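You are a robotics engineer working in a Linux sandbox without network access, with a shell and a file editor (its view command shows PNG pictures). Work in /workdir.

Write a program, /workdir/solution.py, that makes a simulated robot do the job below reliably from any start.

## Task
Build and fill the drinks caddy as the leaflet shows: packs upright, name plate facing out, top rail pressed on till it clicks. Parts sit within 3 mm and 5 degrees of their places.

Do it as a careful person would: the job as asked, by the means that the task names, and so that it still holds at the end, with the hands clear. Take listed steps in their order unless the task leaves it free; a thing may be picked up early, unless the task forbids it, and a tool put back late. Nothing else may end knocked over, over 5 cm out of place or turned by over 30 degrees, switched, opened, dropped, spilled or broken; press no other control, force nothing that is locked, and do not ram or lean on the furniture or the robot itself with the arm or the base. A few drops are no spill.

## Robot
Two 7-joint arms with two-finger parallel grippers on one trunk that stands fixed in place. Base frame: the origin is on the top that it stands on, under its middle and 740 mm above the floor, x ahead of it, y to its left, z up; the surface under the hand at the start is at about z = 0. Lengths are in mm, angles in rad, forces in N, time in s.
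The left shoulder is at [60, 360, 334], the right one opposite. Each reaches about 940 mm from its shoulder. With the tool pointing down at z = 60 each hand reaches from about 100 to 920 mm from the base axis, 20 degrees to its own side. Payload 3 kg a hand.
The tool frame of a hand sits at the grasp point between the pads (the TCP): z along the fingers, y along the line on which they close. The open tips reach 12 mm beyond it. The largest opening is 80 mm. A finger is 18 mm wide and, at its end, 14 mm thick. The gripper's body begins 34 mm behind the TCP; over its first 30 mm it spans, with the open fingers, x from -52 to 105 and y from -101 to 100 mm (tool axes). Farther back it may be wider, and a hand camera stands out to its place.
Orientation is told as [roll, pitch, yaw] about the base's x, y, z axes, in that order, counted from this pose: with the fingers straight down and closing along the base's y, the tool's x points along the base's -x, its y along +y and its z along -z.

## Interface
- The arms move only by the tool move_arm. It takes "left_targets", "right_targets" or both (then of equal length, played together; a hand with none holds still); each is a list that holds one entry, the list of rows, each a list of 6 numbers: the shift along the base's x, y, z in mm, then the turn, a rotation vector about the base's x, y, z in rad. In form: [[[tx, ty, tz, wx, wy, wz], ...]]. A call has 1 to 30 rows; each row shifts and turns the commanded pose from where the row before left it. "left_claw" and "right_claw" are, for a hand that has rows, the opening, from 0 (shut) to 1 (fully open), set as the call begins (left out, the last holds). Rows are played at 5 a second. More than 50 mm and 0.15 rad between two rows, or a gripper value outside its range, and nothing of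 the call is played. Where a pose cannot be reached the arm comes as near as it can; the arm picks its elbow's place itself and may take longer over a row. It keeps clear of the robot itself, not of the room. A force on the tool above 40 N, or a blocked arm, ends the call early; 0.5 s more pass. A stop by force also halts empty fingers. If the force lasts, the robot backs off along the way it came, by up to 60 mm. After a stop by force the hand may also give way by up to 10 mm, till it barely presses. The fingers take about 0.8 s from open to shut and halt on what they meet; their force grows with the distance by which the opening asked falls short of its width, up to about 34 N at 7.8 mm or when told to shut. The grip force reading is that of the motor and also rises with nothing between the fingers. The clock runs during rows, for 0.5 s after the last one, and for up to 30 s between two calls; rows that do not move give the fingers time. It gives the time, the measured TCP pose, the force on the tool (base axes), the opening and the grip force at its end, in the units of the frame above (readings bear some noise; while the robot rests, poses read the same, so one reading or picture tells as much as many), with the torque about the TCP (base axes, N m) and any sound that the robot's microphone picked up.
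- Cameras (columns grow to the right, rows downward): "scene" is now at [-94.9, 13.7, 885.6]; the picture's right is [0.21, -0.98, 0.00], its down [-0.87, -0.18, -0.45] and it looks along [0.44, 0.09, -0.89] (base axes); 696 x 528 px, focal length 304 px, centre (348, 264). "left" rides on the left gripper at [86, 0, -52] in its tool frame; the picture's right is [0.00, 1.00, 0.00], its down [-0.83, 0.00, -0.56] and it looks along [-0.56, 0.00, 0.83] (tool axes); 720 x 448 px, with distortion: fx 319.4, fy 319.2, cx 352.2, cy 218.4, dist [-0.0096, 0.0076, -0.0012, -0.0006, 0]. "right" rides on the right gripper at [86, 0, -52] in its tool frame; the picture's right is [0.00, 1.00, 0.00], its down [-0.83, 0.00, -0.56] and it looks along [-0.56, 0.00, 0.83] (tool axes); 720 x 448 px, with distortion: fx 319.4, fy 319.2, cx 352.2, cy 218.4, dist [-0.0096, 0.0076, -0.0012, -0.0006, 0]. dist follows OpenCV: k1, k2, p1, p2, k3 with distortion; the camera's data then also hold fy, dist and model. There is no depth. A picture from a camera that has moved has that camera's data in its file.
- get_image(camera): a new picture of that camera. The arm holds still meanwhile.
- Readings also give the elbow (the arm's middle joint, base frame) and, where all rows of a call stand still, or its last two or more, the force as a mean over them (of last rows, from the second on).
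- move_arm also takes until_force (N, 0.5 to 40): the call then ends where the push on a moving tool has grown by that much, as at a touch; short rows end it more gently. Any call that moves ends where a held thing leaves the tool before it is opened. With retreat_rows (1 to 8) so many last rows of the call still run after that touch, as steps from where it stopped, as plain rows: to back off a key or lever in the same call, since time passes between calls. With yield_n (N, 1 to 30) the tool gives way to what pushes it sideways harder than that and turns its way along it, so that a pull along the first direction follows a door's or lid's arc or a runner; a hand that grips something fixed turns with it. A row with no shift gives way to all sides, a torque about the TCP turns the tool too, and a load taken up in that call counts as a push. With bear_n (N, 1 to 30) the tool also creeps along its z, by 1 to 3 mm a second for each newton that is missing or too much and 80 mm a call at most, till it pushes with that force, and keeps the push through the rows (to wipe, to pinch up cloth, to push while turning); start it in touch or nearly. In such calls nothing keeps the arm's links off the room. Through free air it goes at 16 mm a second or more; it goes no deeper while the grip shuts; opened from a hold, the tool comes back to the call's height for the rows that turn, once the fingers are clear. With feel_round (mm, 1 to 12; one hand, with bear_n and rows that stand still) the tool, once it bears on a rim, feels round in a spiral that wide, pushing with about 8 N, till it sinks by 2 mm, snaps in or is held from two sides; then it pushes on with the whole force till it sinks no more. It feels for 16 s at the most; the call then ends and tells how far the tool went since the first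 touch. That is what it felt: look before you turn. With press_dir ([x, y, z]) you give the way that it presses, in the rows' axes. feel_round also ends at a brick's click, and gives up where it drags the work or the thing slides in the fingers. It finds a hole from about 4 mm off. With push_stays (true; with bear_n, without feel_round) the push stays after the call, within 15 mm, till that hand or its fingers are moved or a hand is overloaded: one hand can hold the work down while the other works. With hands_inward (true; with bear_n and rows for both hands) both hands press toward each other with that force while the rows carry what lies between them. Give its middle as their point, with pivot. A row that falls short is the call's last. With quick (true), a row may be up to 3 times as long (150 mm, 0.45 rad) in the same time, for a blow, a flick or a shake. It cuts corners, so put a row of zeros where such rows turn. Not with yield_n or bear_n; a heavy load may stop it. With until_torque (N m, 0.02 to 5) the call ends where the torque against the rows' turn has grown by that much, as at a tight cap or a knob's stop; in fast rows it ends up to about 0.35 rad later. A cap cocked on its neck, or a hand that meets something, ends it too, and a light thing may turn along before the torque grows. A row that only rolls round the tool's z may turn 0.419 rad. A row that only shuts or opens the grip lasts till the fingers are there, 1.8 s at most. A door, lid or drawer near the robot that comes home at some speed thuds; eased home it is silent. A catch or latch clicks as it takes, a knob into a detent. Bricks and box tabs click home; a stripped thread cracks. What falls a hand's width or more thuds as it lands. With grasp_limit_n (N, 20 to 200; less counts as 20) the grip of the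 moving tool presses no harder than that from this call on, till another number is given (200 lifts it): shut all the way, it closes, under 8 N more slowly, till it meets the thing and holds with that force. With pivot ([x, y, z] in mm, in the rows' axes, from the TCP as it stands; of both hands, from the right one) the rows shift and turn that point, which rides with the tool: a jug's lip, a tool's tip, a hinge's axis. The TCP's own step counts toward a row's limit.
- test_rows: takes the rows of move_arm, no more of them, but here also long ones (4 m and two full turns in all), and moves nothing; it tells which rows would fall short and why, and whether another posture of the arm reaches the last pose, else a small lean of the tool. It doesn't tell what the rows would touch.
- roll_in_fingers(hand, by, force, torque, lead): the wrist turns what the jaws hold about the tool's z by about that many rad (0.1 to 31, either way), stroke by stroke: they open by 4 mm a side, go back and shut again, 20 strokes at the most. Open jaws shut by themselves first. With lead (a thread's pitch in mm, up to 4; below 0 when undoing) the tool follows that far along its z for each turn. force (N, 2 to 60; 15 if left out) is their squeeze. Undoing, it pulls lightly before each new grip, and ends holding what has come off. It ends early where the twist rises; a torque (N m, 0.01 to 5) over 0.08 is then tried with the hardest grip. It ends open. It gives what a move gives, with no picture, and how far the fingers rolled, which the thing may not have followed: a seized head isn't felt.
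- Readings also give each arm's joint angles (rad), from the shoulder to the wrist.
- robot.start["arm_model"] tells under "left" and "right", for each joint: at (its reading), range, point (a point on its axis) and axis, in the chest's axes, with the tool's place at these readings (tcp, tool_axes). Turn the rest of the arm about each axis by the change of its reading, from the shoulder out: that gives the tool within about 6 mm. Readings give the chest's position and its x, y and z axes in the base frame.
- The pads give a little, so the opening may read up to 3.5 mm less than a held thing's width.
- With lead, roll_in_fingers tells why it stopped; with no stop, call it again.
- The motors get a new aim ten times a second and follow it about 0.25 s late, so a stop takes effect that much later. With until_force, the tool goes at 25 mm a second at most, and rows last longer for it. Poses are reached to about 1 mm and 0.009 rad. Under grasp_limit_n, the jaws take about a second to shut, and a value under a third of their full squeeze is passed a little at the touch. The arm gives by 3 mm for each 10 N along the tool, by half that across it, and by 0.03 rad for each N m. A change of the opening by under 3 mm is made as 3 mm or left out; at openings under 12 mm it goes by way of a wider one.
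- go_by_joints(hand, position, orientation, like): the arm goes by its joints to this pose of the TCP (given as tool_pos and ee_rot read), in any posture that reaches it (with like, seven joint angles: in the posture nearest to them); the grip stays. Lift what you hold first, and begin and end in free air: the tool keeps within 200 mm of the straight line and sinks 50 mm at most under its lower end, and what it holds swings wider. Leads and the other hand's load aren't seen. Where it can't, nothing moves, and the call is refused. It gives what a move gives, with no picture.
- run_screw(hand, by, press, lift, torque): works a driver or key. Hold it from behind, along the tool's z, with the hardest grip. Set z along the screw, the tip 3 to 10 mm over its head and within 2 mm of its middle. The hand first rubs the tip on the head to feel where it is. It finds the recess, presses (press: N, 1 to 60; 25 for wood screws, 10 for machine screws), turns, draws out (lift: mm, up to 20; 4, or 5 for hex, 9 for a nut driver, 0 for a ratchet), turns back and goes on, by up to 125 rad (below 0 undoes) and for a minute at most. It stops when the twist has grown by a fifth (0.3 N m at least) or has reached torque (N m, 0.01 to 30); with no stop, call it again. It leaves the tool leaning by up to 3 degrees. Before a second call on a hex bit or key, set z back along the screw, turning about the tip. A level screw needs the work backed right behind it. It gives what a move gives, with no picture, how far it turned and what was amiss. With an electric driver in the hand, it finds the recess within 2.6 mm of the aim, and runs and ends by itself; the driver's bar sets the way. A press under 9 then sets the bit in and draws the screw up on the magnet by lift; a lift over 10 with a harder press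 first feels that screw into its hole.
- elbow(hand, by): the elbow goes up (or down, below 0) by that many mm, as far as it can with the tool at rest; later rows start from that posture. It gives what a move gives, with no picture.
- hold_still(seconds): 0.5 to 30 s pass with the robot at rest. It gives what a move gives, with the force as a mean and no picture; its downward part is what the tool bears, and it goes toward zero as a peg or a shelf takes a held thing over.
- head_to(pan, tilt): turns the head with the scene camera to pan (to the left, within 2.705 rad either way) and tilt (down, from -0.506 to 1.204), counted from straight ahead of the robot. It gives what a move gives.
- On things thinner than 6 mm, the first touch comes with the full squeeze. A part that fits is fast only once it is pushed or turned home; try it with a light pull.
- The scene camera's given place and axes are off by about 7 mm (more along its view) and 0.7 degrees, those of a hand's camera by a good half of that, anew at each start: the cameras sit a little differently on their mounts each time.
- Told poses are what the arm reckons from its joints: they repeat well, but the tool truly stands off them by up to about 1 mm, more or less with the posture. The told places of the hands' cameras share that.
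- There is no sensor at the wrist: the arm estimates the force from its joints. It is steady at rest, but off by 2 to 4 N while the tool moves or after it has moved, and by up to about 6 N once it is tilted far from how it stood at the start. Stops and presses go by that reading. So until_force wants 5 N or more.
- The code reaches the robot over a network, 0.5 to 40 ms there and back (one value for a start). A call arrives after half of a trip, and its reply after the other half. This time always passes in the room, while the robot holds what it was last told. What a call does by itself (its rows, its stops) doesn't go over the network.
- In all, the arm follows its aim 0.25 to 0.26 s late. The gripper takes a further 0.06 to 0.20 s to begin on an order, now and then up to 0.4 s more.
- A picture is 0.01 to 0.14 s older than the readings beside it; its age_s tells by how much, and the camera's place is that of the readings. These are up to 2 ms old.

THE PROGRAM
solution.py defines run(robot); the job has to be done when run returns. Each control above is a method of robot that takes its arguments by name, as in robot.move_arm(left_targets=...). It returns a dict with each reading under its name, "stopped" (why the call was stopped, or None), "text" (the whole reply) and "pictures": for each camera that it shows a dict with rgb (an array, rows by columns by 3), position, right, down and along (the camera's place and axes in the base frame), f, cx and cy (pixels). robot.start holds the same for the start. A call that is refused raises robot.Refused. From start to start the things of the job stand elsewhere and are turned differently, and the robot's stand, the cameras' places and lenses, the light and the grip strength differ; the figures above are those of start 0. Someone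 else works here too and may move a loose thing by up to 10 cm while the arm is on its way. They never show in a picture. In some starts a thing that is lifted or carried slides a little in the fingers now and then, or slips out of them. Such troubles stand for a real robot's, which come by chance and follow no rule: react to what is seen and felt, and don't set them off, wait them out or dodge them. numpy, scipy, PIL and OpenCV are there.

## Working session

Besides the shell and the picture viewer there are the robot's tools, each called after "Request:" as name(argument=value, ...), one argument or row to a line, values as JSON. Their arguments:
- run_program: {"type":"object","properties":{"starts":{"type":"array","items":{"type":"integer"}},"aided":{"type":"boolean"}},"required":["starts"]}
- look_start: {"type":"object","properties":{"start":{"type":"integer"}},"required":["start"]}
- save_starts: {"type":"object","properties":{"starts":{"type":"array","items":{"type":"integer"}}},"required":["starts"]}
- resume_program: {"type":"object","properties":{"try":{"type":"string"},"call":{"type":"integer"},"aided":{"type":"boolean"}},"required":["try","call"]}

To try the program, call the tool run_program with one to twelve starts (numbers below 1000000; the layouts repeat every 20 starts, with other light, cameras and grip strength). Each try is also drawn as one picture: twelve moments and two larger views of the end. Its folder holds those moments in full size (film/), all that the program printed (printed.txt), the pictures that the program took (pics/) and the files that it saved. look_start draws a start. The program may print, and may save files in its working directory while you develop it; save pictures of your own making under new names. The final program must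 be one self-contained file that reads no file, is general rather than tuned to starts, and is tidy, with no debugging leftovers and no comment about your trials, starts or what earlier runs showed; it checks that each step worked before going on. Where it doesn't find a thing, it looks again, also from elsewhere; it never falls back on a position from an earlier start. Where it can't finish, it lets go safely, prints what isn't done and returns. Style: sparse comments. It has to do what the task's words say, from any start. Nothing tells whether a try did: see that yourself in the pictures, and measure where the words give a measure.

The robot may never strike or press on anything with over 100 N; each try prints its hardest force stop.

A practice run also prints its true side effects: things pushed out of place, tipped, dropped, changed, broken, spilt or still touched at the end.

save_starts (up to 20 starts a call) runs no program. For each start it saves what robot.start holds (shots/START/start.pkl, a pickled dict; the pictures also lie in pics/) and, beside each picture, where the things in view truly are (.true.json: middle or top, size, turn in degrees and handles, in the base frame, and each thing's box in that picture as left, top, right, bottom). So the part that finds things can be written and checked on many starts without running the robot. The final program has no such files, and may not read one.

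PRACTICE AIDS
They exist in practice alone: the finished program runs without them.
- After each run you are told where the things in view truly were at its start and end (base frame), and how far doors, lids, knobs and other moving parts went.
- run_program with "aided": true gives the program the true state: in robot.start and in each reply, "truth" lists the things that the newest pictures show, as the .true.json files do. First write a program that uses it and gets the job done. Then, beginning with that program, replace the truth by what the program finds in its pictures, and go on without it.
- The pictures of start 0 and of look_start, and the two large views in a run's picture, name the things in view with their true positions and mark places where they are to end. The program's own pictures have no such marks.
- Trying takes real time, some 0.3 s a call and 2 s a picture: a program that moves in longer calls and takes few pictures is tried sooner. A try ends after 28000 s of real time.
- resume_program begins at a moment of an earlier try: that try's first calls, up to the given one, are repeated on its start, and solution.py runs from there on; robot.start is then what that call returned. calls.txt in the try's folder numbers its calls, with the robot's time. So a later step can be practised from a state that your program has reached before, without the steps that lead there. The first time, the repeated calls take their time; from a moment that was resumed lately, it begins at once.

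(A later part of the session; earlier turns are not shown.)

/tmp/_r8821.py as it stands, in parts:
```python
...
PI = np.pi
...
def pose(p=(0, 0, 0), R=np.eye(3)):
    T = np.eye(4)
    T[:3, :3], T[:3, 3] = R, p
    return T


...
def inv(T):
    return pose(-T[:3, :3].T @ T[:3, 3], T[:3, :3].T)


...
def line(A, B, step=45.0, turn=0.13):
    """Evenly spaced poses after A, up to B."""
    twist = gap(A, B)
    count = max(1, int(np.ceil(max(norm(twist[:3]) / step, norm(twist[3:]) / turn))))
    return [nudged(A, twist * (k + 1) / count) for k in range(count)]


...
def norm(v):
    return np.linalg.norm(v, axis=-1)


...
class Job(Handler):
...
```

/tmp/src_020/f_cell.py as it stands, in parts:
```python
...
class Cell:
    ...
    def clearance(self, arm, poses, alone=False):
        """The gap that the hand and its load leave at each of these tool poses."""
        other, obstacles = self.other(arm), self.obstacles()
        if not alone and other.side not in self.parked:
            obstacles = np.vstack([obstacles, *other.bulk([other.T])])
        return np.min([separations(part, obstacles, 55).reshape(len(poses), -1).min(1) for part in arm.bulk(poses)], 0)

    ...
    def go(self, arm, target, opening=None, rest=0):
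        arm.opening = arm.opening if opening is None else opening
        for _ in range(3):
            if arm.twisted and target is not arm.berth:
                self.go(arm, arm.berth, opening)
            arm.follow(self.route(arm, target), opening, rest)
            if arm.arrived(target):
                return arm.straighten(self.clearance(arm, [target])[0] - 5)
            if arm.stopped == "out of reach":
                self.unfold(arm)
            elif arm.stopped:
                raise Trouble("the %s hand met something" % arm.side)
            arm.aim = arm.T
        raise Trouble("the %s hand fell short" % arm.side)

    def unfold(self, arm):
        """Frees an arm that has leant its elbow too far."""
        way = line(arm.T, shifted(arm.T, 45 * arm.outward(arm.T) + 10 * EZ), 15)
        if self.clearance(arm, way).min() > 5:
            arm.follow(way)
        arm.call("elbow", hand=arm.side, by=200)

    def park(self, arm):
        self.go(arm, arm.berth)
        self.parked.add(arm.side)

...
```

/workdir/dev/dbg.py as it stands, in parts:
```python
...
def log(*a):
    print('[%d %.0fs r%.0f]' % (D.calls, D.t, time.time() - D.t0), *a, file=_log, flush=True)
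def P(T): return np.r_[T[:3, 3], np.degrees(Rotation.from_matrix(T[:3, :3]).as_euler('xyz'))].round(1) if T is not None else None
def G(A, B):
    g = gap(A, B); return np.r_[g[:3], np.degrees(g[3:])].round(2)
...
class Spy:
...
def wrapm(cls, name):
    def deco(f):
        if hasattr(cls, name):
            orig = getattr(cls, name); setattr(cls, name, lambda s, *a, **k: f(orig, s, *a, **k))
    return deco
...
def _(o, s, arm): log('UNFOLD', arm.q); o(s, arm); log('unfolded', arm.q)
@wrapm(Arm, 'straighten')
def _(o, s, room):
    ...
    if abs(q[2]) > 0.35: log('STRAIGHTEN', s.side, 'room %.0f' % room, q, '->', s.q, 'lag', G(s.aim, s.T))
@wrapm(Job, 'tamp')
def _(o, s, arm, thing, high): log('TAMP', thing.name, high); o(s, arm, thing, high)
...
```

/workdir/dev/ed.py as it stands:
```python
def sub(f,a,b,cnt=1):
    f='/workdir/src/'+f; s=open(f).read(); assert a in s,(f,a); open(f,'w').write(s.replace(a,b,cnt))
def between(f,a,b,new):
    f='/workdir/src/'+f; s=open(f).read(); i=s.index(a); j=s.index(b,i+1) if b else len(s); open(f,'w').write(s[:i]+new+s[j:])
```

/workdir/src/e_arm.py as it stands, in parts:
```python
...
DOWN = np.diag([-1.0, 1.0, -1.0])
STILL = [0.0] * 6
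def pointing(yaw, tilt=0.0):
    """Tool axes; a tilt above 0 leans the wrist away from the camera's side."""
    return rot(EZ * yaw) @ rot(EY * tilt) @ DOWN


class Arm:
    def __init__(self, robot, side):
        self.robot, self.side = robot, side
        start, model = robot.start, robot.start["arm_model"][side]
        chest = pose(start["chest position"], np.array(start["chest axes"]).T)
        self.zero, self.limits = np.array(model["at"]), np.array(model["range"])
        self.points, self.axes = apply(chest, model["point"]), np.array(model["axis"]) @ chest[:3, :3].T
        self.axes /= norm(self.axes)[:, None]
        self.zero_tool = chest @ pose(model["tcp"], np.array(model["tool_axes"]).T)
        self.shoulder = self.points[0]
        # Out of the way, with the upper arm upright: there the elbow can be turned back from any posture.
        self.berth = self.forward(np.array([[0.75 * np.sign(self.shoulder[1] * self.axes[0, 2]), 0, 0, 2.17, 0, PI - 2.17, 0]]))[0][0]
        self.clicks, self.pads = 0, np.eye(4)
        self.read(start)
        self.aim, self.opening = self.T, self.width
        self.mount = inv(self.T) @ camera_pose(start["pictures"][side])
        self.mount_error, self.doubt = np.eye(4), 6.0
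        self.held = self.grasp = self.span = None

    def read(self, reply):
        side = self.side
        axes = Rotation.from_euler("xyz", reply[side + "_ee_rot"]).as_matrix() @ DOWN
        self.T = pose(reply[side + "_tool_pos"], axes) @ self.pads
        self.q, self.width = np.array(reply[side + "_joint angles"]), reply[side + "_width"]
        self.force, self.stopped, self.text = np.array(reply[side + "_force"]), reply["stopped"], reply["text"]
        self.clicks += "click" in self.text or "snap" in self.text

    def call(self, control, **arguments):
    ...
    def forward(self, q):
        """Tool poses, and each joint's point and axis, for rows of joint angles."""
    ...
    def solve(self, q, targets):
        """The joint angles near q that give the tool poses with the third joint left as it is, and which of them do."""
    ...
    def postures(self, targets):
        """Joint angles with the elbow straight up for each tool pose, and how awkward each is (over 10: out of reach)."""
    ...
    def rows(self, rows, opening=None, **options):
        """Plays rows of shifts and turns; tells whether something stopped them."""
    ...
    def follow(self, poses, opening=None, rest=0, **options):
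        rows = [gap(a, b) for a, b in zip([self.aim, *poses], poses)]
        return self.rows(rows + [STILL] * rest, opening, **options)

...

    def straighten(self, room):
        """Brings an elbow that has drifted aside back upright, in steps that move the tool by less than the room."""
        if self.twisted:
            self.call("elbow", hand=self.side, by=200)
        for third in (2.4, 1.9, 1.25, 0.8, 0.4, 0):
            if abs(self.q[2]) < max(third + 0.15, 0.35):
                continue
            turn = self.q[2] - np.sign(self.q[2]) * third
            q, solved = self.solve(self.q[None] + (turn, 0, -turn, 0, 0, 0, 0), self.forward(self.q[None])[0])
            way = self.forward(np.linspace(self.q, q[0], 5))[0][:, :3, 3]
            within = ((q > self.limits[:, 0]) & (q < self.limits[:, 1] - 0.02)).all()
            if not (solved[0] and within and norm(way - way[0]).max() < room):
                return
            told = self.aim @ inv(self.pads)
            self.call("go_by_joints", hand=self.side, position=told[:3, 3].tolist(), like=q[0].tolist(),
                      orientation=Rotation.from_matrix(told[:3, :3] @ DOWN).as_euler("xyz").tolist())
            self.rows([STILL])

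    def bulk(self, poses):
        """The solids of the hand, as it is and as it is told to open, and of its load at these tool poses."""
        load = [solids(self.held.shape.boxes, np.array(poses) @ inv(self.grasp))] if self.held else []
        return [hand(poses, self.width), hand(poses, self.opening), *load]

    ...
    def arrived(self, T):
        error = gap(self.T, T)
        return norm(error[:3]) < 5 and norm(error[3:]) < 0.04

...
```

```bash
cd /workdir && grep -E "STRAIGHT|spot|grasp|crept|align to|CHECKED|PRINT|let go" runs/021_start53/log.txt | cut -c1-230
```

```text
[3 6s r7] STRAIGHTEN right room 50 [-0.36  0.   -0.39  2.17  0.    0.98 -0.01] -> [-0.36  0.   -0.39  2.17  0.    0.98 -0.01] lag [-0.01 -0.26 -0.13  0.12  0.02  0.16]
[10 16s r23] STRAIGHTEN left room 48 [ 0.01 -0.04  0.49  2.14 -0.04  1.64 -0.1 ] -> [ 0.29 -0.04  0.21  2.14 -0.04  1.64 -0.09] lag [-0.02  0.14  0.17 -0.02  0.18  0.08]
[22 34s r49] STRAIGHTEN left room 27 [ 0.54 -0.17  0.57  2.8  -0.58  0.99 -0.55] -> [ 1.   -0.14  0.1   2.79 -0.66  1.03 -0.49] lag [ 0.06 -0.16  0.36 -0.26  0.   -0.03]
[28 41s r58] STRAIGHTEN left room 33 [ 0.93 -0.4  -0.56  2.98 -0.42  0.54 -1.85] -> [ 0.5  -0.36 -0.03  3.   -0.02  0.5  -2.12] lag [ 0.37 -0.34  0.2   0.03 -0.06  0.07]
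[35 60s r93] STRAIGHTEN left room 50 [-0.25  0.   -0.5   2.17  0.    0.97 -0.  ] -> [-0.25  0.   -0.5   2.17  0.    0.97 -0.  ] lag [ 0.04  0.19  0.03  0.04 -0.07 -0.12]
[50 86s r132] STRAIGHTEN right room 49 [0.55 0.39 0.41 1.61 0.06 1.73 0.37] -> [0.87 0.36 0.03 1.61 0.16 1.75 0.29] lag [ 0.15 -0.26  0.32 -0.24 -0.14 -0.03]
[63 130s r214] spot name plate pic 22 True sup 0.74 [ 318.1 -194.5   10.     0.    -0.    90. ] moved [-0.13 -0.09 -0.47  0.02 -0.03 -0.  ] truth name plate [318.0, -195.0, 27.0] d=[ 0.1  0.5 -0. ] yaw -90.0 tilt 0
[63 130s r219] TAKE berry right [ 390.1 -246.3    9.7   -0.     0.    42.7] grasp [  0.    0.   72.  180.  -11.5 180. ] w 25.3 cost 0.2 goal [ 568. -250.    0.    0.    0.    0.]
[65 136s r226] spot berry pic 23 True sup 0.88 [ 390.  -247.3    9.6   -0.    -0.1   43.3] moved [-0.08 -0.94 -0.03  0.09 -0.08  0.58] truth berry drink pack [390.0, -247.0, 51.0] d=[-0.  -0.3 -0.4] yaw 43.0 tilt 0
[65 136s r226] close on berry right [ 390.  -247.3    9.6   -0.    -0.1   43.3] grasp [  0.    0.   72.  180.  -11.5 180. ] truth berry drink pack [390.0, -247.0, 51.0] d=[-0.  -0.3 -0.4] yaw 43.0 tilt 0
[71 147s r245] grasp berry pic 24 sup 0.90 change in tool [-0.64 -0.01  0.12 -0.09  0.12 -0.05] at [ 568.6 -249.5   25.     0.2    0.3    0. ] truth berry drink pack [568.0, -249.0, 67.0] d=[ 0.8 -0.6 -1. ] yaw 0.0 tilt 0
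[72 150s r250] let go berry on base [ 229.  -463.1    0.1   -0.2    0.    -5.7]
[75 152s r258] spot berry pic 25 True sup 0.89 [ 567.8 -250.4   -0.6    0.    -0.    -0.1] moved [-0.24 -0.06 -0.59  0.01 -0.01 -0.06] truth berry drink pack [568.0, -250.0, 41.0] d=[-0.2 -0.4 -0.6] yaw 0.0 tilt 0
[75 152s r259] TAKE name plate right [ 318.1 -194.5   10.    -0.     0.   -90. ] grasp [ 16.    0.   27.  180.   21.8  -0. ] w 4.2 cost 2.5 goal [299.6 126.6   9.6   0.    0.    5.8]
[77 158s r269] spot name plate pic 26 True sup 0.89 [ 318.1 -193.7    9.9   -0.     0.   -89.9] moved [-0.02  0.86 -0.03  0.05  0.03  0.04] truth name plate [318.0, -195.0, 27.0] d=[ 0.1  1.3 -0.1] yaw -90.0 tilt 0
[77 158s r269] close on name plate right [ 318.1 -193.7    9.9   -0.     0.   -89.9] grasp [ 16.    0.   27.  180.   21.8  -0. ] truth name plate [318.0, -195.0, 27.0] d=[ 0.1  1.3 -0.1] yaw -90.0 tilt 0
[86 174s r310] STRAIGHTEN right room 50 [ 0.27  0.52  0.78  2.04 -0.07  0.96 -2.16] -> [ 0.96  0.39  0.05  2.02  0.33  1.   -2.44] lag [-0.48 -0.02  0.03 -0.14 -0.06 -0.14]
[87 174s r311] grasp name plate pic 27 sup 0.87 change in tool [-0.05 -0.1   0.01 -0.04 -0.06 -0.01] at [299.1 126.7 119.6  -0.1  -0.    5.6] truth name plate [300.0, 127.0, 137.0] d=[-0.9 -0.2 -0.4] yaw 6.0 tilt 0
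[87 174s r311] spot base pic 27 True sup 0.80 [293.1 186.8  -0.4   0.    0.    5.8] moved [-0.37 -0.5  -0.11 -0.05 -0.01 -0.02] truth caddy base [293.0, 187.0, 9.0] d=[ 0.1 -0.2 -0.4] yaw 6.0 tilt 0
[89 179s r324] grasp name plate pic 28 sup 0.84 change in tool [-0.38 -0.02  0.15 -0.01 -0.   -0.07] at [298.7 127.   26.4  -0.2  -0.    5.6] truth name plate [300.0, 127.0, 44.0] d=[-1.3  0.  -0.6] yaw 6.0 tilt 0
[89 179s r324] spot base pic 28 True sup 0.69 [293.4 186.9  -0.5   0.    0.    5.9] moved [ 0.34  0.1  -0.11  0.    0.    0.1 ] truth caddy base [293.0, 187.0, 9.0] d=[ 0.4 -0.1 -0.5] yaw 6.0 tilt 0
[91 183s r331] align to [ 0.2   0.47  0.02 -0.25 -0.   -0.19]
[92 185s r336] crept to [ -2.1 -60.9  15.9   0.2   7.    0.2]
[93 188s r346] crept to [  0.6 -60.7  10.6  -0.    0.2  -0. ]
[93 188s r346] let go name plate on base [  0.6 -60.7  10.6  -0.    0.2  -0. ]
[97 193s r354] spot base pic 29 True sup 0.87 [294.4 187.2  -0.8   0.    0.    6.1] moved [ 1.    0.33 -0.27  0.    0.    0.27] truth caddy base [295.0, 187.0, 9.0] d=[-0.6  0.2 -0.8] yaw 6.0 tilt 0
[97 193s r354] CHECKED name plate True truth name plate [302.0, 126.0, 27.0] d=[-1.1  0.6 -0.8] yaw 6.0 tilt 0
[97 193s r354] PRINT Not finished: debug stop
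[102 205s r371] STRAIGHTEN right room 50 [ 0.13  0.01 -0.88  2.16  0.01  0.98 -0.01] -> [ 0.13  0.01 -0.88  2.16  0.01  0.98 -0.01] lag [-0.03 -0.01 -0.5   0.16  0.17  0.27]
```

```bash
cd /workdir && head -8 runs/021_start53/log.txt | cut -c1-200; tail -14 runs/021_start53/log.txt | cut -c1-200; cut -c1-60 /tmp/dry_all.txt
```

```text
[1 4s r5]     move_arm r 14 {} p [450.5, -724.7, 294.6] F [-0.8, 0.3, -0.1] w 80.0 gf 0.1  
[1 4s r5]       lag [-0.31 -0.46 -0.03  0.12  0.02  0.16] q [-0.36  0.   -0.39  2.17  0.    0.98 -0.01]
[2 5s r6]     go_by_joints r 0 {'hand': 'right'} p [450.8, -724.5, 294.5] F [-0.8, 0.5, -0.3] w 80.0 gf 0.0  
[3 6s r7]     move_arm r 1 {} p [450.8, -724.5, 294.5] F [-0.8, 0.4, -0.1] w 80.0 gf 0.0  
[3 6s r7]       lag [-0.01 -0.26 -0.13  0.12  0.02  0.16] q [-0.36  0.   -0.39  2.17  0.    0.98 -0.01]
[3 6s r7] STRAIGHTEN right room 50 [-0.36  0.   -0.39  2.17  0.    0.98 -0.01] -> [-0.36  0.   -0.39  2.17  0.    0.98 -0.01] lag [-0.01 -0.26 -0.13  0.12  0.02  0.16]
[4 8s r10]     move_arm l 9 {'left_claw': 1.0} p [441.6, 519.3, 278.7] F [0.7, 0.9, 0.1] w 80.0 gf 0.2  
[4 8s r10]       lag [-0.27 -0.28  0.33  0.06 -0.03 -0.11] q [-0.44  0.01  0.13  2.16 -0.18  1.54 -0.25]
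[97 193s r354] spot base pic 29 True sup 0.87 [294.4 187.2  -0.8   0.    0.    6.1] moved [ 1.    0.33 -0.27  0.    0.    0.27] truth caddy base [295.0, 187.0, 9.0] d=[-0.6  0.2 -0.8] yaw 6.0 tilt 0
[97 193s r354] sits name plate True pic 29 lost False [0. 0. 0. 0. 0. 0.]
[97 193s r354] CHECKED name plate True truth name plate [302.0, 126.0, 27.0] d=[-1.1  0.6 -0.8] yaw 6.0 tilt 0
[97 193s r354] PRINT Not finished: debug stop
[98 200s r362]     move_arm r 29 {} p [452.4, -724.3, 295.2] F [0.1, -0.4, 0.1] w 80.0 gf 0.1  
[98 200s r362]       lag [ 0.67 -0.11 -0.1   0.16  0.17  0.16] q [ 0.13  0.01 -0.88  2.16  0.01  0.98 -0.01]
[99 201s r365]     go_by_joints r 0 {'hand': 'right'} p [451.7, -724.2, 294.8] F [-0.4, -0.4, 0.6] w 80.0 gf 0.1  
[100 202s r367]     move_arm r 1 {} p [451.7, -724.2, 294.8] F [-0.4, -0.5, 0.2] w 80.0 gf 0.0  
[100 202s r367]       lag [-0.03 -0.01 -0.5   0.16  0.17  0.27] q [ 0.13  0.01 -0.88  2.16  0.01  0.98 -0.01]
[101 204s r370]     go_by_joints r 0 {'hand': 'right'} p [451.7, -724.2, 294.8] F [-0.4, -0.4, 0.3] w 80.0 gf 0.1  
[102 205s r371]     move_arm r 1 {} p [451.7, -724.2, 294.8] F [-0.3, -0.3, 0.3] w 80.0 gf 0.2  
[102 205s r371]       lag [-0.03 -0.01 -0.5   0.16  0.17  0.27] q [ 0.13  0.01 -0.88  2.16  0.01  0.98 -0.01]
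[102 205s r371] STRAIGHTEN right room 50 [ 0.13  0.01 -0.88  2.16  0.01  0.98 -0.01] -> [ 0.13  0.01 -0.88  2.16  0.01  0.98 -0.01] lag [-0.03 -0.01 -0.5   0.16  0.17  0.27]
[102 205s r371] END
0 rows 1911 80s nam(0.8,x32;c6)>0.8;1 lon/L(0.4,x-84;c5)>0.4
2 rows 2020 150s coc(0.2;c0)>asidenam(0.4;c2)>0.4;0 lon/L(0.
3 rows 2113 170s ber/L(0.0;c0)>asidenam(0.8,x32;c8)>0.8;1 lo
4 rows 2120 181s coc/L(0.0;c0)>asidecof/L(0.2;c0)>asidenam(0
5 rows 2322 132s coc(0.2;c1)>asidenam(0.4,x-32;c4)>0.4;1 lon
6 rows 2213 105s ber(0.2;c0)>asidecoc(0.2;c0)>asidenam(0.4;c
7 rows 2261 139s nam(0.8,x32;c7)>0.8;2 lon/L(0.2,x-84;c5)>0.
8 rows 2114 115s coc(0.2;c0)>asidenam(0.6;c4)>0.6;1 lon/L(0.
```

```bash
cd /workdir && cat > /tmp/e.py <<'E'
from ed import *
between('e_arm.py','    def straighten(self, room):','    def bulk(self, poses):','''    def swivel(self, share):
        """Joint angles that undo this share of the elbow's drift, and the tool's way there; None if there are none."""
        turn, T = share * self.q[2], self.forward(self.q[None])[0]
        q, solved = self.solve(self.q[None] + (turn, 0, -turn, 0, 0, 0, 0), T)
        if solved[0] and ((q > self.limits[:, 0]) & (q < self.limits[:, 1] - 0.02)).all():
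            return q[0], self.forward(np.linspace(self.q, q[0], 9))[0] @ inv(T[0]) @ self.T
        return None, None

    def take_posture(self, q):
        told = self.aim @ inv(self.pads)
        self.call("go_by_joints", hand=self.side, position=told[:3, 3].tolist(), like=q.tolist(),
                  orientation=Rotation.from_matrix(told[:3, :3] @ DOWN).as_euler("xyz").tolist())
        self.rows([STILL])

''')
sub('e_arm.py','''        # Out of the way, with the upper arm upright: there the elbow can be turned back from any posture.
''','''        # Out of the way, with the upper arm nearly upright: there the elbow can be turned back from any posture.
''')
sub('e_arm.py','0, 0, 2.17, 0, PI - 2.17, 0]]','0.1, 0, 2.1, 0, PI - 2.2, 0]]')
sub('f_cell.py','arm.straighten(self.clearance(arm, [target])[0] - 5)','self.straighten(arm)')
sub('f_cell.py','''    def unfold(self, arm):''','''    def straighten(self, arm):
        """Brings an elbow that has drifted aside back upright, in steps where the tool would stray too far."""
        if arm.twisted:
            arm.call("elbow", hand=arm.side, by=200)
        for _ in range(3):
            before = abs(arm.q[2])
            for share in (1, 0.5, 0.3) if before > 0.4 else ():
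                q, way = arm.swivel(share)
                if q is not None and norm(way[:, :3, 3] - arm.T[:3, 3]).max() < self.leeway(arm):
                    arm.take_posture(q)
                    break
            if abs(arm.q[2]) > before - 0.1:
                return

    def leeway(self, arm):
        return 90 if arm.arrived(arm.berth) else 0.6 * self.clearance(arm, [arm.T])[0]

    def unfold(self, arm):''')
sub('e_arm.py','''        """Joint angles that undo this share of the elbow's drift, and the tool's way there; None if there are none."""
        turn, T = share * self.q[2], self.forward(self.q[None])[0]
        q, solved = self.solve(self.q[None] + (turn, 0, -turn, 0, 0, 0, 0), T)
        if solved[0] and ((q > self.limits[:, 0]) & (q < self.limits[:, 1] - 0.02)).all():
            return q[0], self.forward(np.linspace(self.q, q[0], 9))[0] @ inv(T[0]) @ self.T
        return None, None
''','''        """Joint angles that undo this share of the elbow's drift, and how far the tool strays on the way there."""
        turn = share * self.q[2]
        q, solved = self.solve(self.q[None] + (turn, 0, -turn, 0, 0, 0, 0), self.forward(self.q[None])[0])
        way = self.forward(np.linspace(self.q, q[0], 9))[0][:, :3, 3]
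        within = ((q > self.limits[:, 0]) & (q < self.limits[:, 1] - 0.02)).all()
        return q[0], norm(way - way[0]).max() if solved[0] and within else np.inf
''')
sub('f_cell.py','''                q, way = arm.swivel(share)
                if q is not None and norm(way[:, :3, 3] - arm.T[:3, 3]).max() < self.leeway(arm):
''','''                q, stray = arm.swivel(share)
                if stray < (80 if arm.arrived(arm.berth) else 0.6 * self.clearance(arm, [arm.T])[0]):
''')
between('f_cell.py','    def leeway(self, arm):','    def unfold(','')
E
PYTHONPATH=dev python3 /tmp/e.py
python3 - <<'E'
s=open('/workdir/dev/dbg.py').read()
i=s.index("@wrapm(Arm, 'straighten')"); j=s.index("@wrapm(Job, 'tamp')")
s=s[:i]+"""@wrapm(Job, 'straighten')
def _(o, s, a):
    q = a.q; o(s, a)
    if abs(q[2]) > 0.4: log('STRAIGHTEN', a.side, q, '->', a.q, 'lag', G(a.aim, a.T))
"""+s[j:]
open('/workdir/dev/dbg.py','w').write(s)
E
cat > /tmp/x.py <<'E'
def run(robot):
    robot=Spy(robot); j=Job(robot); a=j.arms['right']; j.park(j.arms['left']); j.outlines=j.outlines[1:]
    def show(t): log(t,'q',a.q,'T',P(a.T),'lag',G(a.aim,a.T),'up',a.postures([a.T])[0][0])
    A=pose((560,-250,200),pointing(0.3)); B=pose((400,-250,280),pointing(0.3))
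    for by in (-100,-50):
        j.go(a,A); show('A')
        a.call('elbow',hand='right',by=by); show('down')
        a.follow(line(a.aim,B)); show('B')
        a.call('elbow',hand='right',by=200); show('up200')
        if by==-50: a.follow(line(a.aim,A)); show('A')
        j.go(a,A); show('A again')
    j.park(a); show('berth')
    log('END')
E
dev/md.sh None - /tmp/x.py
```

```text
(no output)
```

Request:
run_program(
  starts=[0],
  aided=true,
)

```text
start 0: the program ran to its end; ended at 55 s after 31 calls; force stops 0; side effects: none; picture: runs/022_start0/film.png
truly, at the start (base frame, mm): caddy base middle [294.0, 171.0, 9.0], turned -90.0 degrees; long side middle [228.0, 467.0, 37.0], turned -87.0 degrees; long side middle [293.0, 470.0, 37.0], turned -87.0 degrees; thick middle wall middle [363.0, 474.0, 44.0], turned -87.0 degrees; dark divider middle [226.0, -55.0, 33.0], turned 0.0 degrees; dark divider middle [226.0, -195.0, 33.0], turned 0.0 degrees; dark divider middle [272.0, -55.0, 33.0], turned 0.0 degrees; dark divider middle [272.0, -195.0, 33.0], turned 0.0 degrees; dark divider middle [318.0, -55.0, 33.0], turned 0.0 degrees; name plate middle [318.0, -195.0, 27.0], turned -90.0 degrees; orange drink pack middle [377.0, -160.0, 51.0], turned -152.0 degrees; cocoa drink pack middle [447.0, 41.0, 41.0], turned -169.0 degrees; lemon drink pack middle [529.0, -315.0, 23.0], turned 56.0 degrees; mint drink pack middle [364.0, -71.0, 51.0], turned -89.0 degrees; berry drink pack middle [402.0, -327.0, 23.0], turned 105.0 degrees; coffee drink pack middle [463.0, -125.0, 51.0], turned 5.0 degrees
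truly, at the end (base frame, mm): caddy base middle [294.0, 171.0, 9.0], turned -90.0 degrees; long side middle [228.0, 467.0, 37.0], turned -87.0 degrees; long side middle [293.0, 470.0, 37.0], turned -87.0 degrees; thick middle wall middle [363.0, 474.0, 44.0], turned -87.0 degrees; dark divider middle [226.0, -55.0, 33.0], turned 0.0 degrees; dark divider middle [226.0, -195.0, 33.0], turned 0.0 degrees; dark divider middle [272.0, -55.0, 33.0], turned 0.0 degrees; dark divider middle [272.0, -195.0, 33.0], turned 0.0 degrees; dark divider middle [318.0, -55.0, 33.0], turned 0.0 degrees; name plate middle [318.0, -195.0, 27.0], turned -90.0 degrees; orange drink pack middle [377.0, -160.0, 51.0], turned -152.0 degrees; cocoa drink pack middle [447.0, 41.0, 41.0], turned -169.0 degrees; lemon drink pack middle [529.0, -315.0, 23.0], turned 56.0 degrees; mint drink pack middle [364.0, -71.0, 51.0], turned -89.0 degrees; berry drink pack middle [402.0, -327.0, 23.0], turned 105.0 degrees; coffee drink pack middle [463.0, -125.0, 51.0], turned 5.0 degrees
```

```bash
cd /workdir && grep -vE "      lag|move_arm" runs/022_start0/log.txt | cut -c1-220
```

```text
[2 5s r5]     go_by_joints l 0 {'hand': 'left'} p [469.8, 742.6, 273.4] F [-0.4, 0.2, -0.8] w 80.1 gf 0.1  
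[3 6s r7] STRAIGHTEN left [-0.35  0.11 -0.41  2.1   0.06  0.94 -0.04] -> [-0.72  0.1  -0.03  2.1   0.01  0.94 -0.01] lag [-0.1   0.19 -0.45 -0.1  -0.   -0.16]
[4 7s r9] A q [ 0.19  0.08  0.02  2.34  0.    0.71 -0.09] T [ 559.9 -250.5  200.3  179.9    0.2 -162.8] lag [-0.06 -0.3   0.18  0.11 -0.11  0.  ] up [ 0.21  0.08  0.    2.34  0.    0.71 -0.09]
[5 10s r13]     elbow r 0 {'hand': 'right', 'by': -100} p [559.6, -250.4, 199.9] F [-0.4, 1.4, -1.0] w 80.1 gf 0.0  
[5 10s r13] down q [-1.22  0.82  1.51  2.27 -0.98  1.08  0.58] T [ 559.6 -250.4  199.9 -180.     0.2 -162.9] lag [-0.36 -0.2  -0.22 -0.   -0.14 -0.11] up [ 0.22  0.08  0.    2.34  0.    0.71 -0.08]
[6 11s r14] B q [-1.75  0.99  2.13  2.67 -0.84  1.28  0.69] T [ 399.9 -249.7  280.1 -179.9    0.4 -163. ] lag [-0.06  0.18  0.06  0.01 -0.25 -0.1 ] up [ 0.31 -0.54  0.    2.74 -0.    0.93  0.02]
[7 13s r16]     elbow r 0 {'hand': 'right', 'by': 200} p [399.8, -249.7, 279.7] F [-0.1, 0.6, 0.3] w 80.1 gf 0.0  right hand out of reach, approached as far as the arm can: row 1
[7 13s r16] up200 q [-2.38  0.58  2.69  2.73 -0.3   0.97  0.25] T [ 399.8 -249.7  279.7  180.    -0.1 -162.9] lag [-0.16  0.18 -0.34 -0.04  0.28  0.01] up [ 0.31 -0.53  0.    2.74  0.    0.94  0.02]
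[9 17s r20]     elbow r 0 {'hand': 'right', 'by': 200} p [470.2, -741.7, 273.9] F [0.0, 0.0, 0.9] w 80.1 gf 0.0  right hand out of reach, approached as far as the arm can: row 1
[10 20s r24]     go_by_joints r 0 {'hand': 'right'} p [470.8, -742.0, 273.9] F [0.1, 0.5, 1.9] w 80.1 gf 0.0  
[12 23s r28]     go_by_joints r 0 {'hand': 'right'} p [470.4, -742.1, 274.2] F [-1.2, -0.1, -1.3] w 80.1 gf 0.1  
[13 23s r29] STRAIGHTEN right [-2.69 -0.32  1.87  2.08  0.37  1.   -0.26] -> [-0.77  0.1   0.02  2.09 -0.01  0.95  0.01] lag [ 0.02  0.1   0.29 -0.    0.33 -0.14]
[15 28s r34]     go_by_joints r 0 {'hand': 'right'} p [560.0, -250.0, 199.8] F [-1.1, -1.8, -0.1] w 80.1 gf 0.0  
[16 29s r36] STRAIGHTEN right [-0.23  0.09  0.45  2.34 -0.07  0.72 -0.04] -> [ 0.15  0.09  0.07  2.34 -0.01  0.72 -0.07] lag [ 0.04  0.06  0.02 -0.07 -0.02 -0.05]
[16 29s r36] A again q [ 0.15  0.09  0.07  2.34 -0.01  0.72 -0.07] T [ 560.  -249.9  199.9 -179.9    0.  -162.8] lag [ 0.04  0.06  0.02 -0.07 -0.02 -0.05] up [ 0.22  0.09  0.    2.34 -0.    0.72 -0.08]
[17 30s r36] A q [ 0.15  0.09  0.07  2.34 -0.01  0.72 -0.07] T [ 560.  -249.9  199.8 -179.9    0.  -162.8] lag [ 0.    0.1  -0.2  -0.11 -0.03 -0.  ] up [ 0.22  0.09  0.    2.34 -0.    0.72 -0.08]
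[18 32s r38]     elbow r 0 {'hand': 'right', 'by': -50} p [560.0, -250.3, 199.8] F [-0.2, -1.7, 1.0] w 80.1 gf 0.0  
[18 32s r38] down q [-1.18  0.58  1.44  2.29 -0.76  0.92  0.45] T [ 560.  -250.3  199.8 -179.8   -0.  -162.8] lag [ 0.   -0.3  -0.2  -0.22 -0.07 -0.  ] up [ 0.22  0.09  0.    2.34 -0.01  0.72 -0.08]
[19 34s r41] B q [-1.85  0.87  2.21  2.69 -0.73  1.18  0.6 ] T [ 399.8 -250.1  280.6 -179.9    0.1 -162.8] lag [-0.12 -0.06  0.36 -0.05 -0.09 -0.  ] up [ 0.31 -0.53  0.    2.74 -0.    0.94  0.02]
[20 35s r43]     elbow r 0 {'hand': 'right', 'by': 200} p [400.0, -249.9, 280.1] F [0.3, 1.1, -0.3] w 80.1 gf 0.1  right hand out of reach, approached as far as the arm can: row 1
[20 35s r43] up200 q [-2.43  0.57  2.74  2.73 -0.26  0.96  0.22] T [ 400.  -249.9  280.1 -180.    -0.1 -162.8] lag [ 0.08  0.14 -0.14 -0.    0.17 -0.  ] up [ 0.31 -0.53  0.    2.73  0.    0.94  0.01]
[21 36s r44] A q [-2.05 -0.14  2.26  2.33  0.16  0.73 -0.2 ] T [ 559.9 -250.4  199.8 -180.    -0.3 -162.7] lag [-0.06 -0.24 -0.12 -0.05  0.16  0.07] up [ 0.22  0.09  0.    2.34 -0.    0.72 -0.09]
[23 41s r49]     elbow r 0 {'hand': 'right', 'by': 200} p [470.4, -742.3, 273.5] F [0.4, -0.2, 0.9] w 80.1 gf 0.0  right hand out of reach, approached as far as the arm can: row 1
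[24 43s r53]     go_by_joints r 0 {'hand': 'right'} p [470.4, -741.7, 274.3] F [-0.3, 0.5, 1.1] w 80.1 gf 0.1  
[26 46s r56]     go_by_joints r 0 {'hand': 'right'} p [470.0, -742.0, 273.7] F [-0.8, -0.6, -0.7] w 80.1 gf 0.1  
[27 47s r58] STRAIGHTEN right [-2.66 -0.34  1.84  2.09  0.39  1.   -0.28] -> [-0.74  0.1  -0.01  2.1   0.    0.94  0.  ] lag [-0.36 -0.14 -0.55  0.05  0.12 -0.2 ]
[29 52s r63]     go_by_joints r 0 {'hand': 'right'} p [560.3, -249.7, 199.8] F [0.5, 0.4, -0.4] w 80.1 gf 0.0  
[30 52s r64] STRAIGHTEN right [-0.21  0.09  0.42  2.34 -0.05  0.72 -0.05] -> [ 0.12  0.09  0.1   2.34 -0.01  0.72 -0.08] lag [ 0.24  0.28 -0.38  0.1  -0.06  0.07]
[30 52s r64] A again q [ 0.12  0.09  0.1   2.34 -0.01  0.72 -0.08] T [ 560.2 -249.6  199.7  179.8    0.1 -162.7] lag [ 0.24  0.28 -0.38  0.1  -0.06  0.07] up [ 0.22  0.09  0.    2.34  0.    0.72 -0.09]
[31 55s r67] berth q [-0.38  0.1  -0.38  2.1   0.05  0.94 -0.03] T [ 470.2 -741.8  274.7 -179.9    0.1  136.9] lag [-0.22  0.12  0.41 -0.1  -0.   -0.09] up [-0.75  0.1   0.    2.1  -0.    0.94  0.  ]
[31 55s r67] END
```

```bash
cd /workdir && cat /tmp/dry_all.txt | tail -30; ls; ls runs | tail -5; wc -l src/*.py; pgrep -af dry | head
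```

```text
0 rows 1911 80s nam(0.8,x32;c6)>0.8;1 lon/L(0.4,x-84;c5)>0.4;0 lon/L(0.4;c1)>0.4;0 mid/L(0.2;c2)>0.2;0 div/L(0.4;c3)>0.4;0 div(0.4;c3)>0.4;0 div(0.4;c2)>0.4;0 div(0.2;c1)>0.2;0 div(0.2;c3)>0.2;0 ber(0.4;c6)<H0,0>>0.4;0 cof/L(0.2;c0)>0.2;0 cha/L(0.2;c1)>0.2;0 mal/L(0.2;c1)>0.2;0 ora/L(0.4;c2)>0.4;0 coc/L(0.4;c1)>0.4;0 lem(0.2;c6)<H0,0>>0.2;0 min/L(0.2;c1)>0.2;0 top/L(0.2;c0)>0.2;0 
2 rows 2020 150s coc(0.2;c0)>asidenam(0.4;c2)>0.4;0 lon/L(0.6;c4)>0.6;0 lon/L(0.6,x-84;c6)>0.6;0 mid/L(0.2;c2)>0.2;0 div(0.2;c3)>0.2;0 div(0.8;c9)>0.8;1 min(0.2;c0)>asidediv/L(0.2;c4)>0.2;0 div/L(0.2;c2)>0.2;0 cha(0.2;c1)>asidediv(0.8;c7)>0.8;0 ber(0.4;c2)>0.4;0 cof(0.2;c1)>0.2;0 cha(0.2;c0)>0.2;0 mal(0.0;c1)>0.0;0 ora(0.2;c1)>0.2;0 coc(0.0;c0)>0.0;0 lem(0.2;c0)>0.2;0 min(0.0;c1)>0.0;0 top/L(0.2;c1)>0.2;0 
3 rows 2113 170s ber/L(0.0;c0)>asidenam(0.8,x32;c8)>0.8;1 lon/L(0.2,x-28;c3)>0.2;0 lon/L(0.6;c2)>0.6;0 mid/L(0.2;c2)>0.2;0 div(0.4;c3)>0.4;0 div(0.2;c1)>0.2;0 div(0.2;c3)>0.2;0 cha(0.2;c0)>asidediv/L(0.2;c2)>0.2;0 div/L(0.2;c2)>0.2;0 ber/L(0.2;c1)>0.2;0 cha/L(0.2;c0)>0.2;0 mal/L(0.2;c1)>0.2;0 coc/L(0.0;c1)>asidecof/L(0.2;c0)>0.2;0 ora/L(0.4;c2)>0.4;0 coc/L(0.2;c2)>0.2;1 lem(0.4;c7)<H0,0>>0.2;0 min/L(0.2;c1)>0.2;0 top/L(0.2;c0)>0.2;0 
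4 rows 2120 181s coc/L(0.0;c0)>asidecof/L(0.2;c0)>asidenam(0.4;c2)>0.4;0 lon/L(0.6;c3)>0.6;0 lon/L(0.2;c1)>0.2;0 mid/L(0.2;c1)>0.2;0 div(0.4;c3)>0.4;0 div(0.4;c3)>0.4;1 div(0.2;c1)>0.2;0 cha(0.2;c1)>asidediv/L(0.4;c5)>0.4;1 div/L(0.0;c1)>0.0;0 mal/L(0.4;c1)>0.4;0 cha/L(0.2;c0)>0.2;0 cof/L(0.2;c0)>0.2;0 lem/L(0.2;c0)>asideber/L(0.2;c1)>0.2;0 min/L(0.4;c1)>0.4;0 lem/L(0.2;c0)>0.2;0 coc/L(0.2;c0)>0.2;0 ora/L(0.0;c1)>0.0;0 top/L(0.2;c0)>0.2;0 
5 rows 2322 132s coc(0.2;c1)>asidenam(0.4,x-32;c4)>0.4;1 lon/L(0.6,x-84;c8)>0.6;0 lon/L(0.6,x-28;c4)>0.6;0 mid/L(0.2;c3)>0.2;0 div(0.2;c3)>0.2;0 div(0.8;c8)>0.8;0 div(0.6;c10)>0.6;0 min(0.2;c1)>asidediv(0.4;c2)>0.4;0 cha(0.2;c1)>asidecof(0.2;c0)>asidediv/L(0.2;c9)>0.2;0 cha(0.0;c1)>0.0;0 mal(0.0;c1)>0.0;0 cof(0.0;c0)>0.0;0 ber(0.2;c1)>0.2;0 lem(0.2;c7)<H0,0>>0.2;0 min(0.2;c4)>0.2;2 coc(0.2;c1)>0.2;0 ora(0.4;c8)<H0,0>>0.2;0 top/L(0.2;c0)>0.2;0 
6 rows 2213 105s ber(0.2;c0)>asidecoc(0.2;c0)>asidenam(0.4;c1)>0.4;0 lon/L(0.6,x-84;c6)>0.6;0 lon/L(0.6;c3)>0.6;0 mid/L(0.2;c2)>0.2;0 div/L(0.4;c5)>0.4;0 div(0.2;c4)>0.2;1 div(0.8;c7)>0.8;0 cha(0.2;c0)>asidediv/L(0.4;c6)>0.4;0 div(0.8;c8)>0.8;0 mal(0.4;c2)>0.4;0 cha(0.2;c0)>0.2;0 cof(0.2;c0)>0.2;0 ber(0.0;c1)>0.0;0 min/L(0.4;c2)>0.4;0 lem(0.4;c7)<H0,0>>0.4;0 coc(0.2;c1)>0.2;0 ora(0.0;c1)>0.0;0 top/L(0.2;c1)>0.2;0 
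7 rows 2261 139s nam(0.8,x32;c7)>0.8;2 lon/L(0.2,x-84;c5)>0.2;0 lon/L(0.4;c1)>0.4;0 mid/L(0.2,x-28;c3)>0.2;0 div(0.4;c3)>0.4;0 div(0.2;c1)>0.2;0 div(0.2;c3)>0.2;0 cha(0.2;c0)>asidediv/L(0.4;c4)>0.4;1 min(0.0;c1)>asidediv/L(0.4;c6)>0.4;0 ber/L(0.4;c6)>1.2;0 cof(0.2;c6)<H0,0>>0.4;0 cha(0.2;c2)>0.2;1 mal(0.0;c1)>0.0;0 ora/L(0.6;c4)>0.6;0 coc/L(0.6;c2)>0.6;0 lem(0.0;c9)<H0,0>>0.4;0 min(0.0;c3)>0.0;1 top/L(0.4;c2)>0.4;0 
8 rows 2114 115s coc(0.2;c0)>asidenam(0.6;c4)>0.6;1 lon/L(0.2,x-28;c4)>0.2;0 lon/L(0.6;c2)>0.6;0 mid/L(0.2;c3)>0.2;0 div/L(0.4;c4)>0.4;0 div/L(0.4;c6)>0.4;0 div/L(0.2;c2)>0.2;0 div(0.4;c4)>0.4;0 cha(0.2;c1)>asidediv/L(0.4;c5)>0.4;1 mal/L(0.6;c2)>0.6;0 cof/L(0.2;c5)<H0,0>>0.4;0 ber(0.2;c1)>0.2;0 ora/L(0.4;c2)>0.4;0 min/L(0.8;c3)>0.8;0 lem/L(0.4;c2)>0.4;1 coc/L(0.4;c1)>0.4;0 cha/L(0.2;c1)>asidecha/L(0.2;c1)>0.2;0 top/L(0.4;c1)>0.4;0 
9 rows 2047 135s coc/L(0.0;c0)>asidenam(0.4;c3)>0.4;0 lon/L(0.2,x-28;c4)>0.2;0 lon/L(0.6;c3)>0.6;0 mid/L(0.2;c2)>0.2;0 div/L(0.2;c2)>0.2;0 div(0.2;c3)>0.2;0 div(0.4;c2)>0.4;0 cha(0.2;c1)>asidediv/L(0.4;c4)>0.4;0 div/L(0.2;c3)>0.2;0 mal/L(0.4;c1)>0.4;0 cof/L(0.2;c0)>0.2;0 ber/L(0.2;c1)>0.2;0 ora/L(0.2;c0)>0.2;0 min/L(0.6;c2)>0.6;0 lem/L(0.4;c7)<H0,0>>0.6;0 coc(0.2;c0)>0.2;0 cha(0.2;c1)>asidecha(0.0;c1)>0.0;0 top/L(0.2;c1)>0.2;0 
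11 rows 1987 127s ber/L(0.0;c0)>asidenam(0.2;c8)>0.2;3 lon/L(0.2;c3)>0.2;0 lon/L(0.6;c2)>0.6;0 mid/L(0.2;c2)>0.2;0 div(0.4;c3)>0.4;0 div(0.2;c1)>0.2;0 coc(0.2;c0)>asidediv(0.4;c2)>0.4;0 min(0.0;c0)>asidediv(0.2;c1)>0.2;0 div(0.2;c1)>0.2;0 ber(0.2;c2)>0.2;0 cof(0.2;c1)>0.2;0 cha(0.0;c0)>0.0;0 mal(0.0;c1)>0.0;0 ora/L(0.4;c3)>0.4;0 coc/L(0.4;c1)>0.4;0 lem/L(0.2;c0)>0.2;0 min/L(0.2;c1)>0.2;0 top/L(0.2;c0)>0.2;0 
12 rows 2082 103s coc/L(0.0;c0)>asidenam/L(0.6;c7)>0.6;0 lon/L(0.4,x-84;c4)>0.4;0 lon/L(0.4;c1)>0.4;0 mid/L(0.2,x-28;c4)>0.2;1 div/L(0.4;c4)>0.4;0 div/L(0.2;c4)>0.2;0 div/L(0.2;c2)>0.2;0 div(0.4;c3)>0.4;0 cha(0.2;c0)>asidediv/L(0.4;c3)>0.4;0 mal/L(0.4;c2)>0.4;0 cha/L(0.4;c1)>0.4;0 cof/L(0.2;c1)>0.2;0 ber/L(0.2;c1)>0.2;0 min/L(0.6;c2)>0.6;0 lem(0.2;c8)<H0,0>>0.8;0 coc/L(0.4;c3)>0.4;0 ora/L(0.6;c10)>asideora/L(0.2;c2)>0.2;0 top/L(0.4;c2)>0.4;0 
13 rows 2015 103s ber/L(0.0;c0)>asidenam(0.4;c3)>0.4;0 lon/L(0.6;c3)>0.6;0 lon/L(0.2;c2)>0.2;0 mid/L(0.2;c2)>0.2;0 div/L(0.4;c4)>0.4;0 div/L(0.2;c2)>0.2;0 div(0.4;c4)>0.4;0 div(0.4;c2)>0.4;0 cof(0.0;c0)>asidediv/L(0.4;c3)>0.4;0 ber/L(0.6;c2)>0.6;0 cof/L(0.4;c1)>0.4;0 cha/L(0.2;c0)>0.2;0 min/L(0.0;c1)>asidemal/L(0.2;c1)>0.2;0 ora/L(0.6;c3)>0.8;0 coc/L(0.2;c0)>0.2;0 lem/L(0.2;c0)>0.2;0 min/L(0.2;c1)>0.2;0 top/L(0.2;c0)>0.2;0 
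__pycache__
dev
pics
runs
shots
solution.py
src
start0
v
020_start76
020_start78
020_start79
021_start53
022_start0
   180 src/a_geom.py
   183 src/b_parts.py
   224 src/c_vision.py
   203 src/d_search.py
   186 src/e_arm.py
   177 src/f_cell.py
   225 src/g_scene.py
   307 src/h_handling.py
   281 src/i_job.py
  1966 total
8393 xargs -P2 -I{} bash -c N="({},)" timeout 250 dev/r.sh dev/fake.py dev/dry0.py dev/dry.py > /tmp/dry_{}.txt 2>&1; cat /tmp/dry_{}.txt
8921 bash -c N="(14,)" timeout 250 dev/r.sh dev/fake.py dev/dry0.py dev/dry.py > /tmp/dry_14.txt 2>&1; cat /tmp/dry_14.txt
8922 timeout 250 dev/r.sh dev/fake.py dev/dry0.py dev/dry.py
8923 /bin/bash dev/r.sh dev/fake.py dev/dry0.py dev/dry.py
8927 bash -c N="(15,)" timeout 250 dev/r.sh dev/fake.py dev/dry0.py dev/dry.py > /tmp/dry_15.txt 2>&1; cat /tmp/dry_15.txt
8928 timeout 250 dev/r.sh dev/fake.py dev/dry0.py dev/dry.py
8929 /bin/bash dev/r.sh dev/fake.py dev/dry0.py dev/dry.py
```

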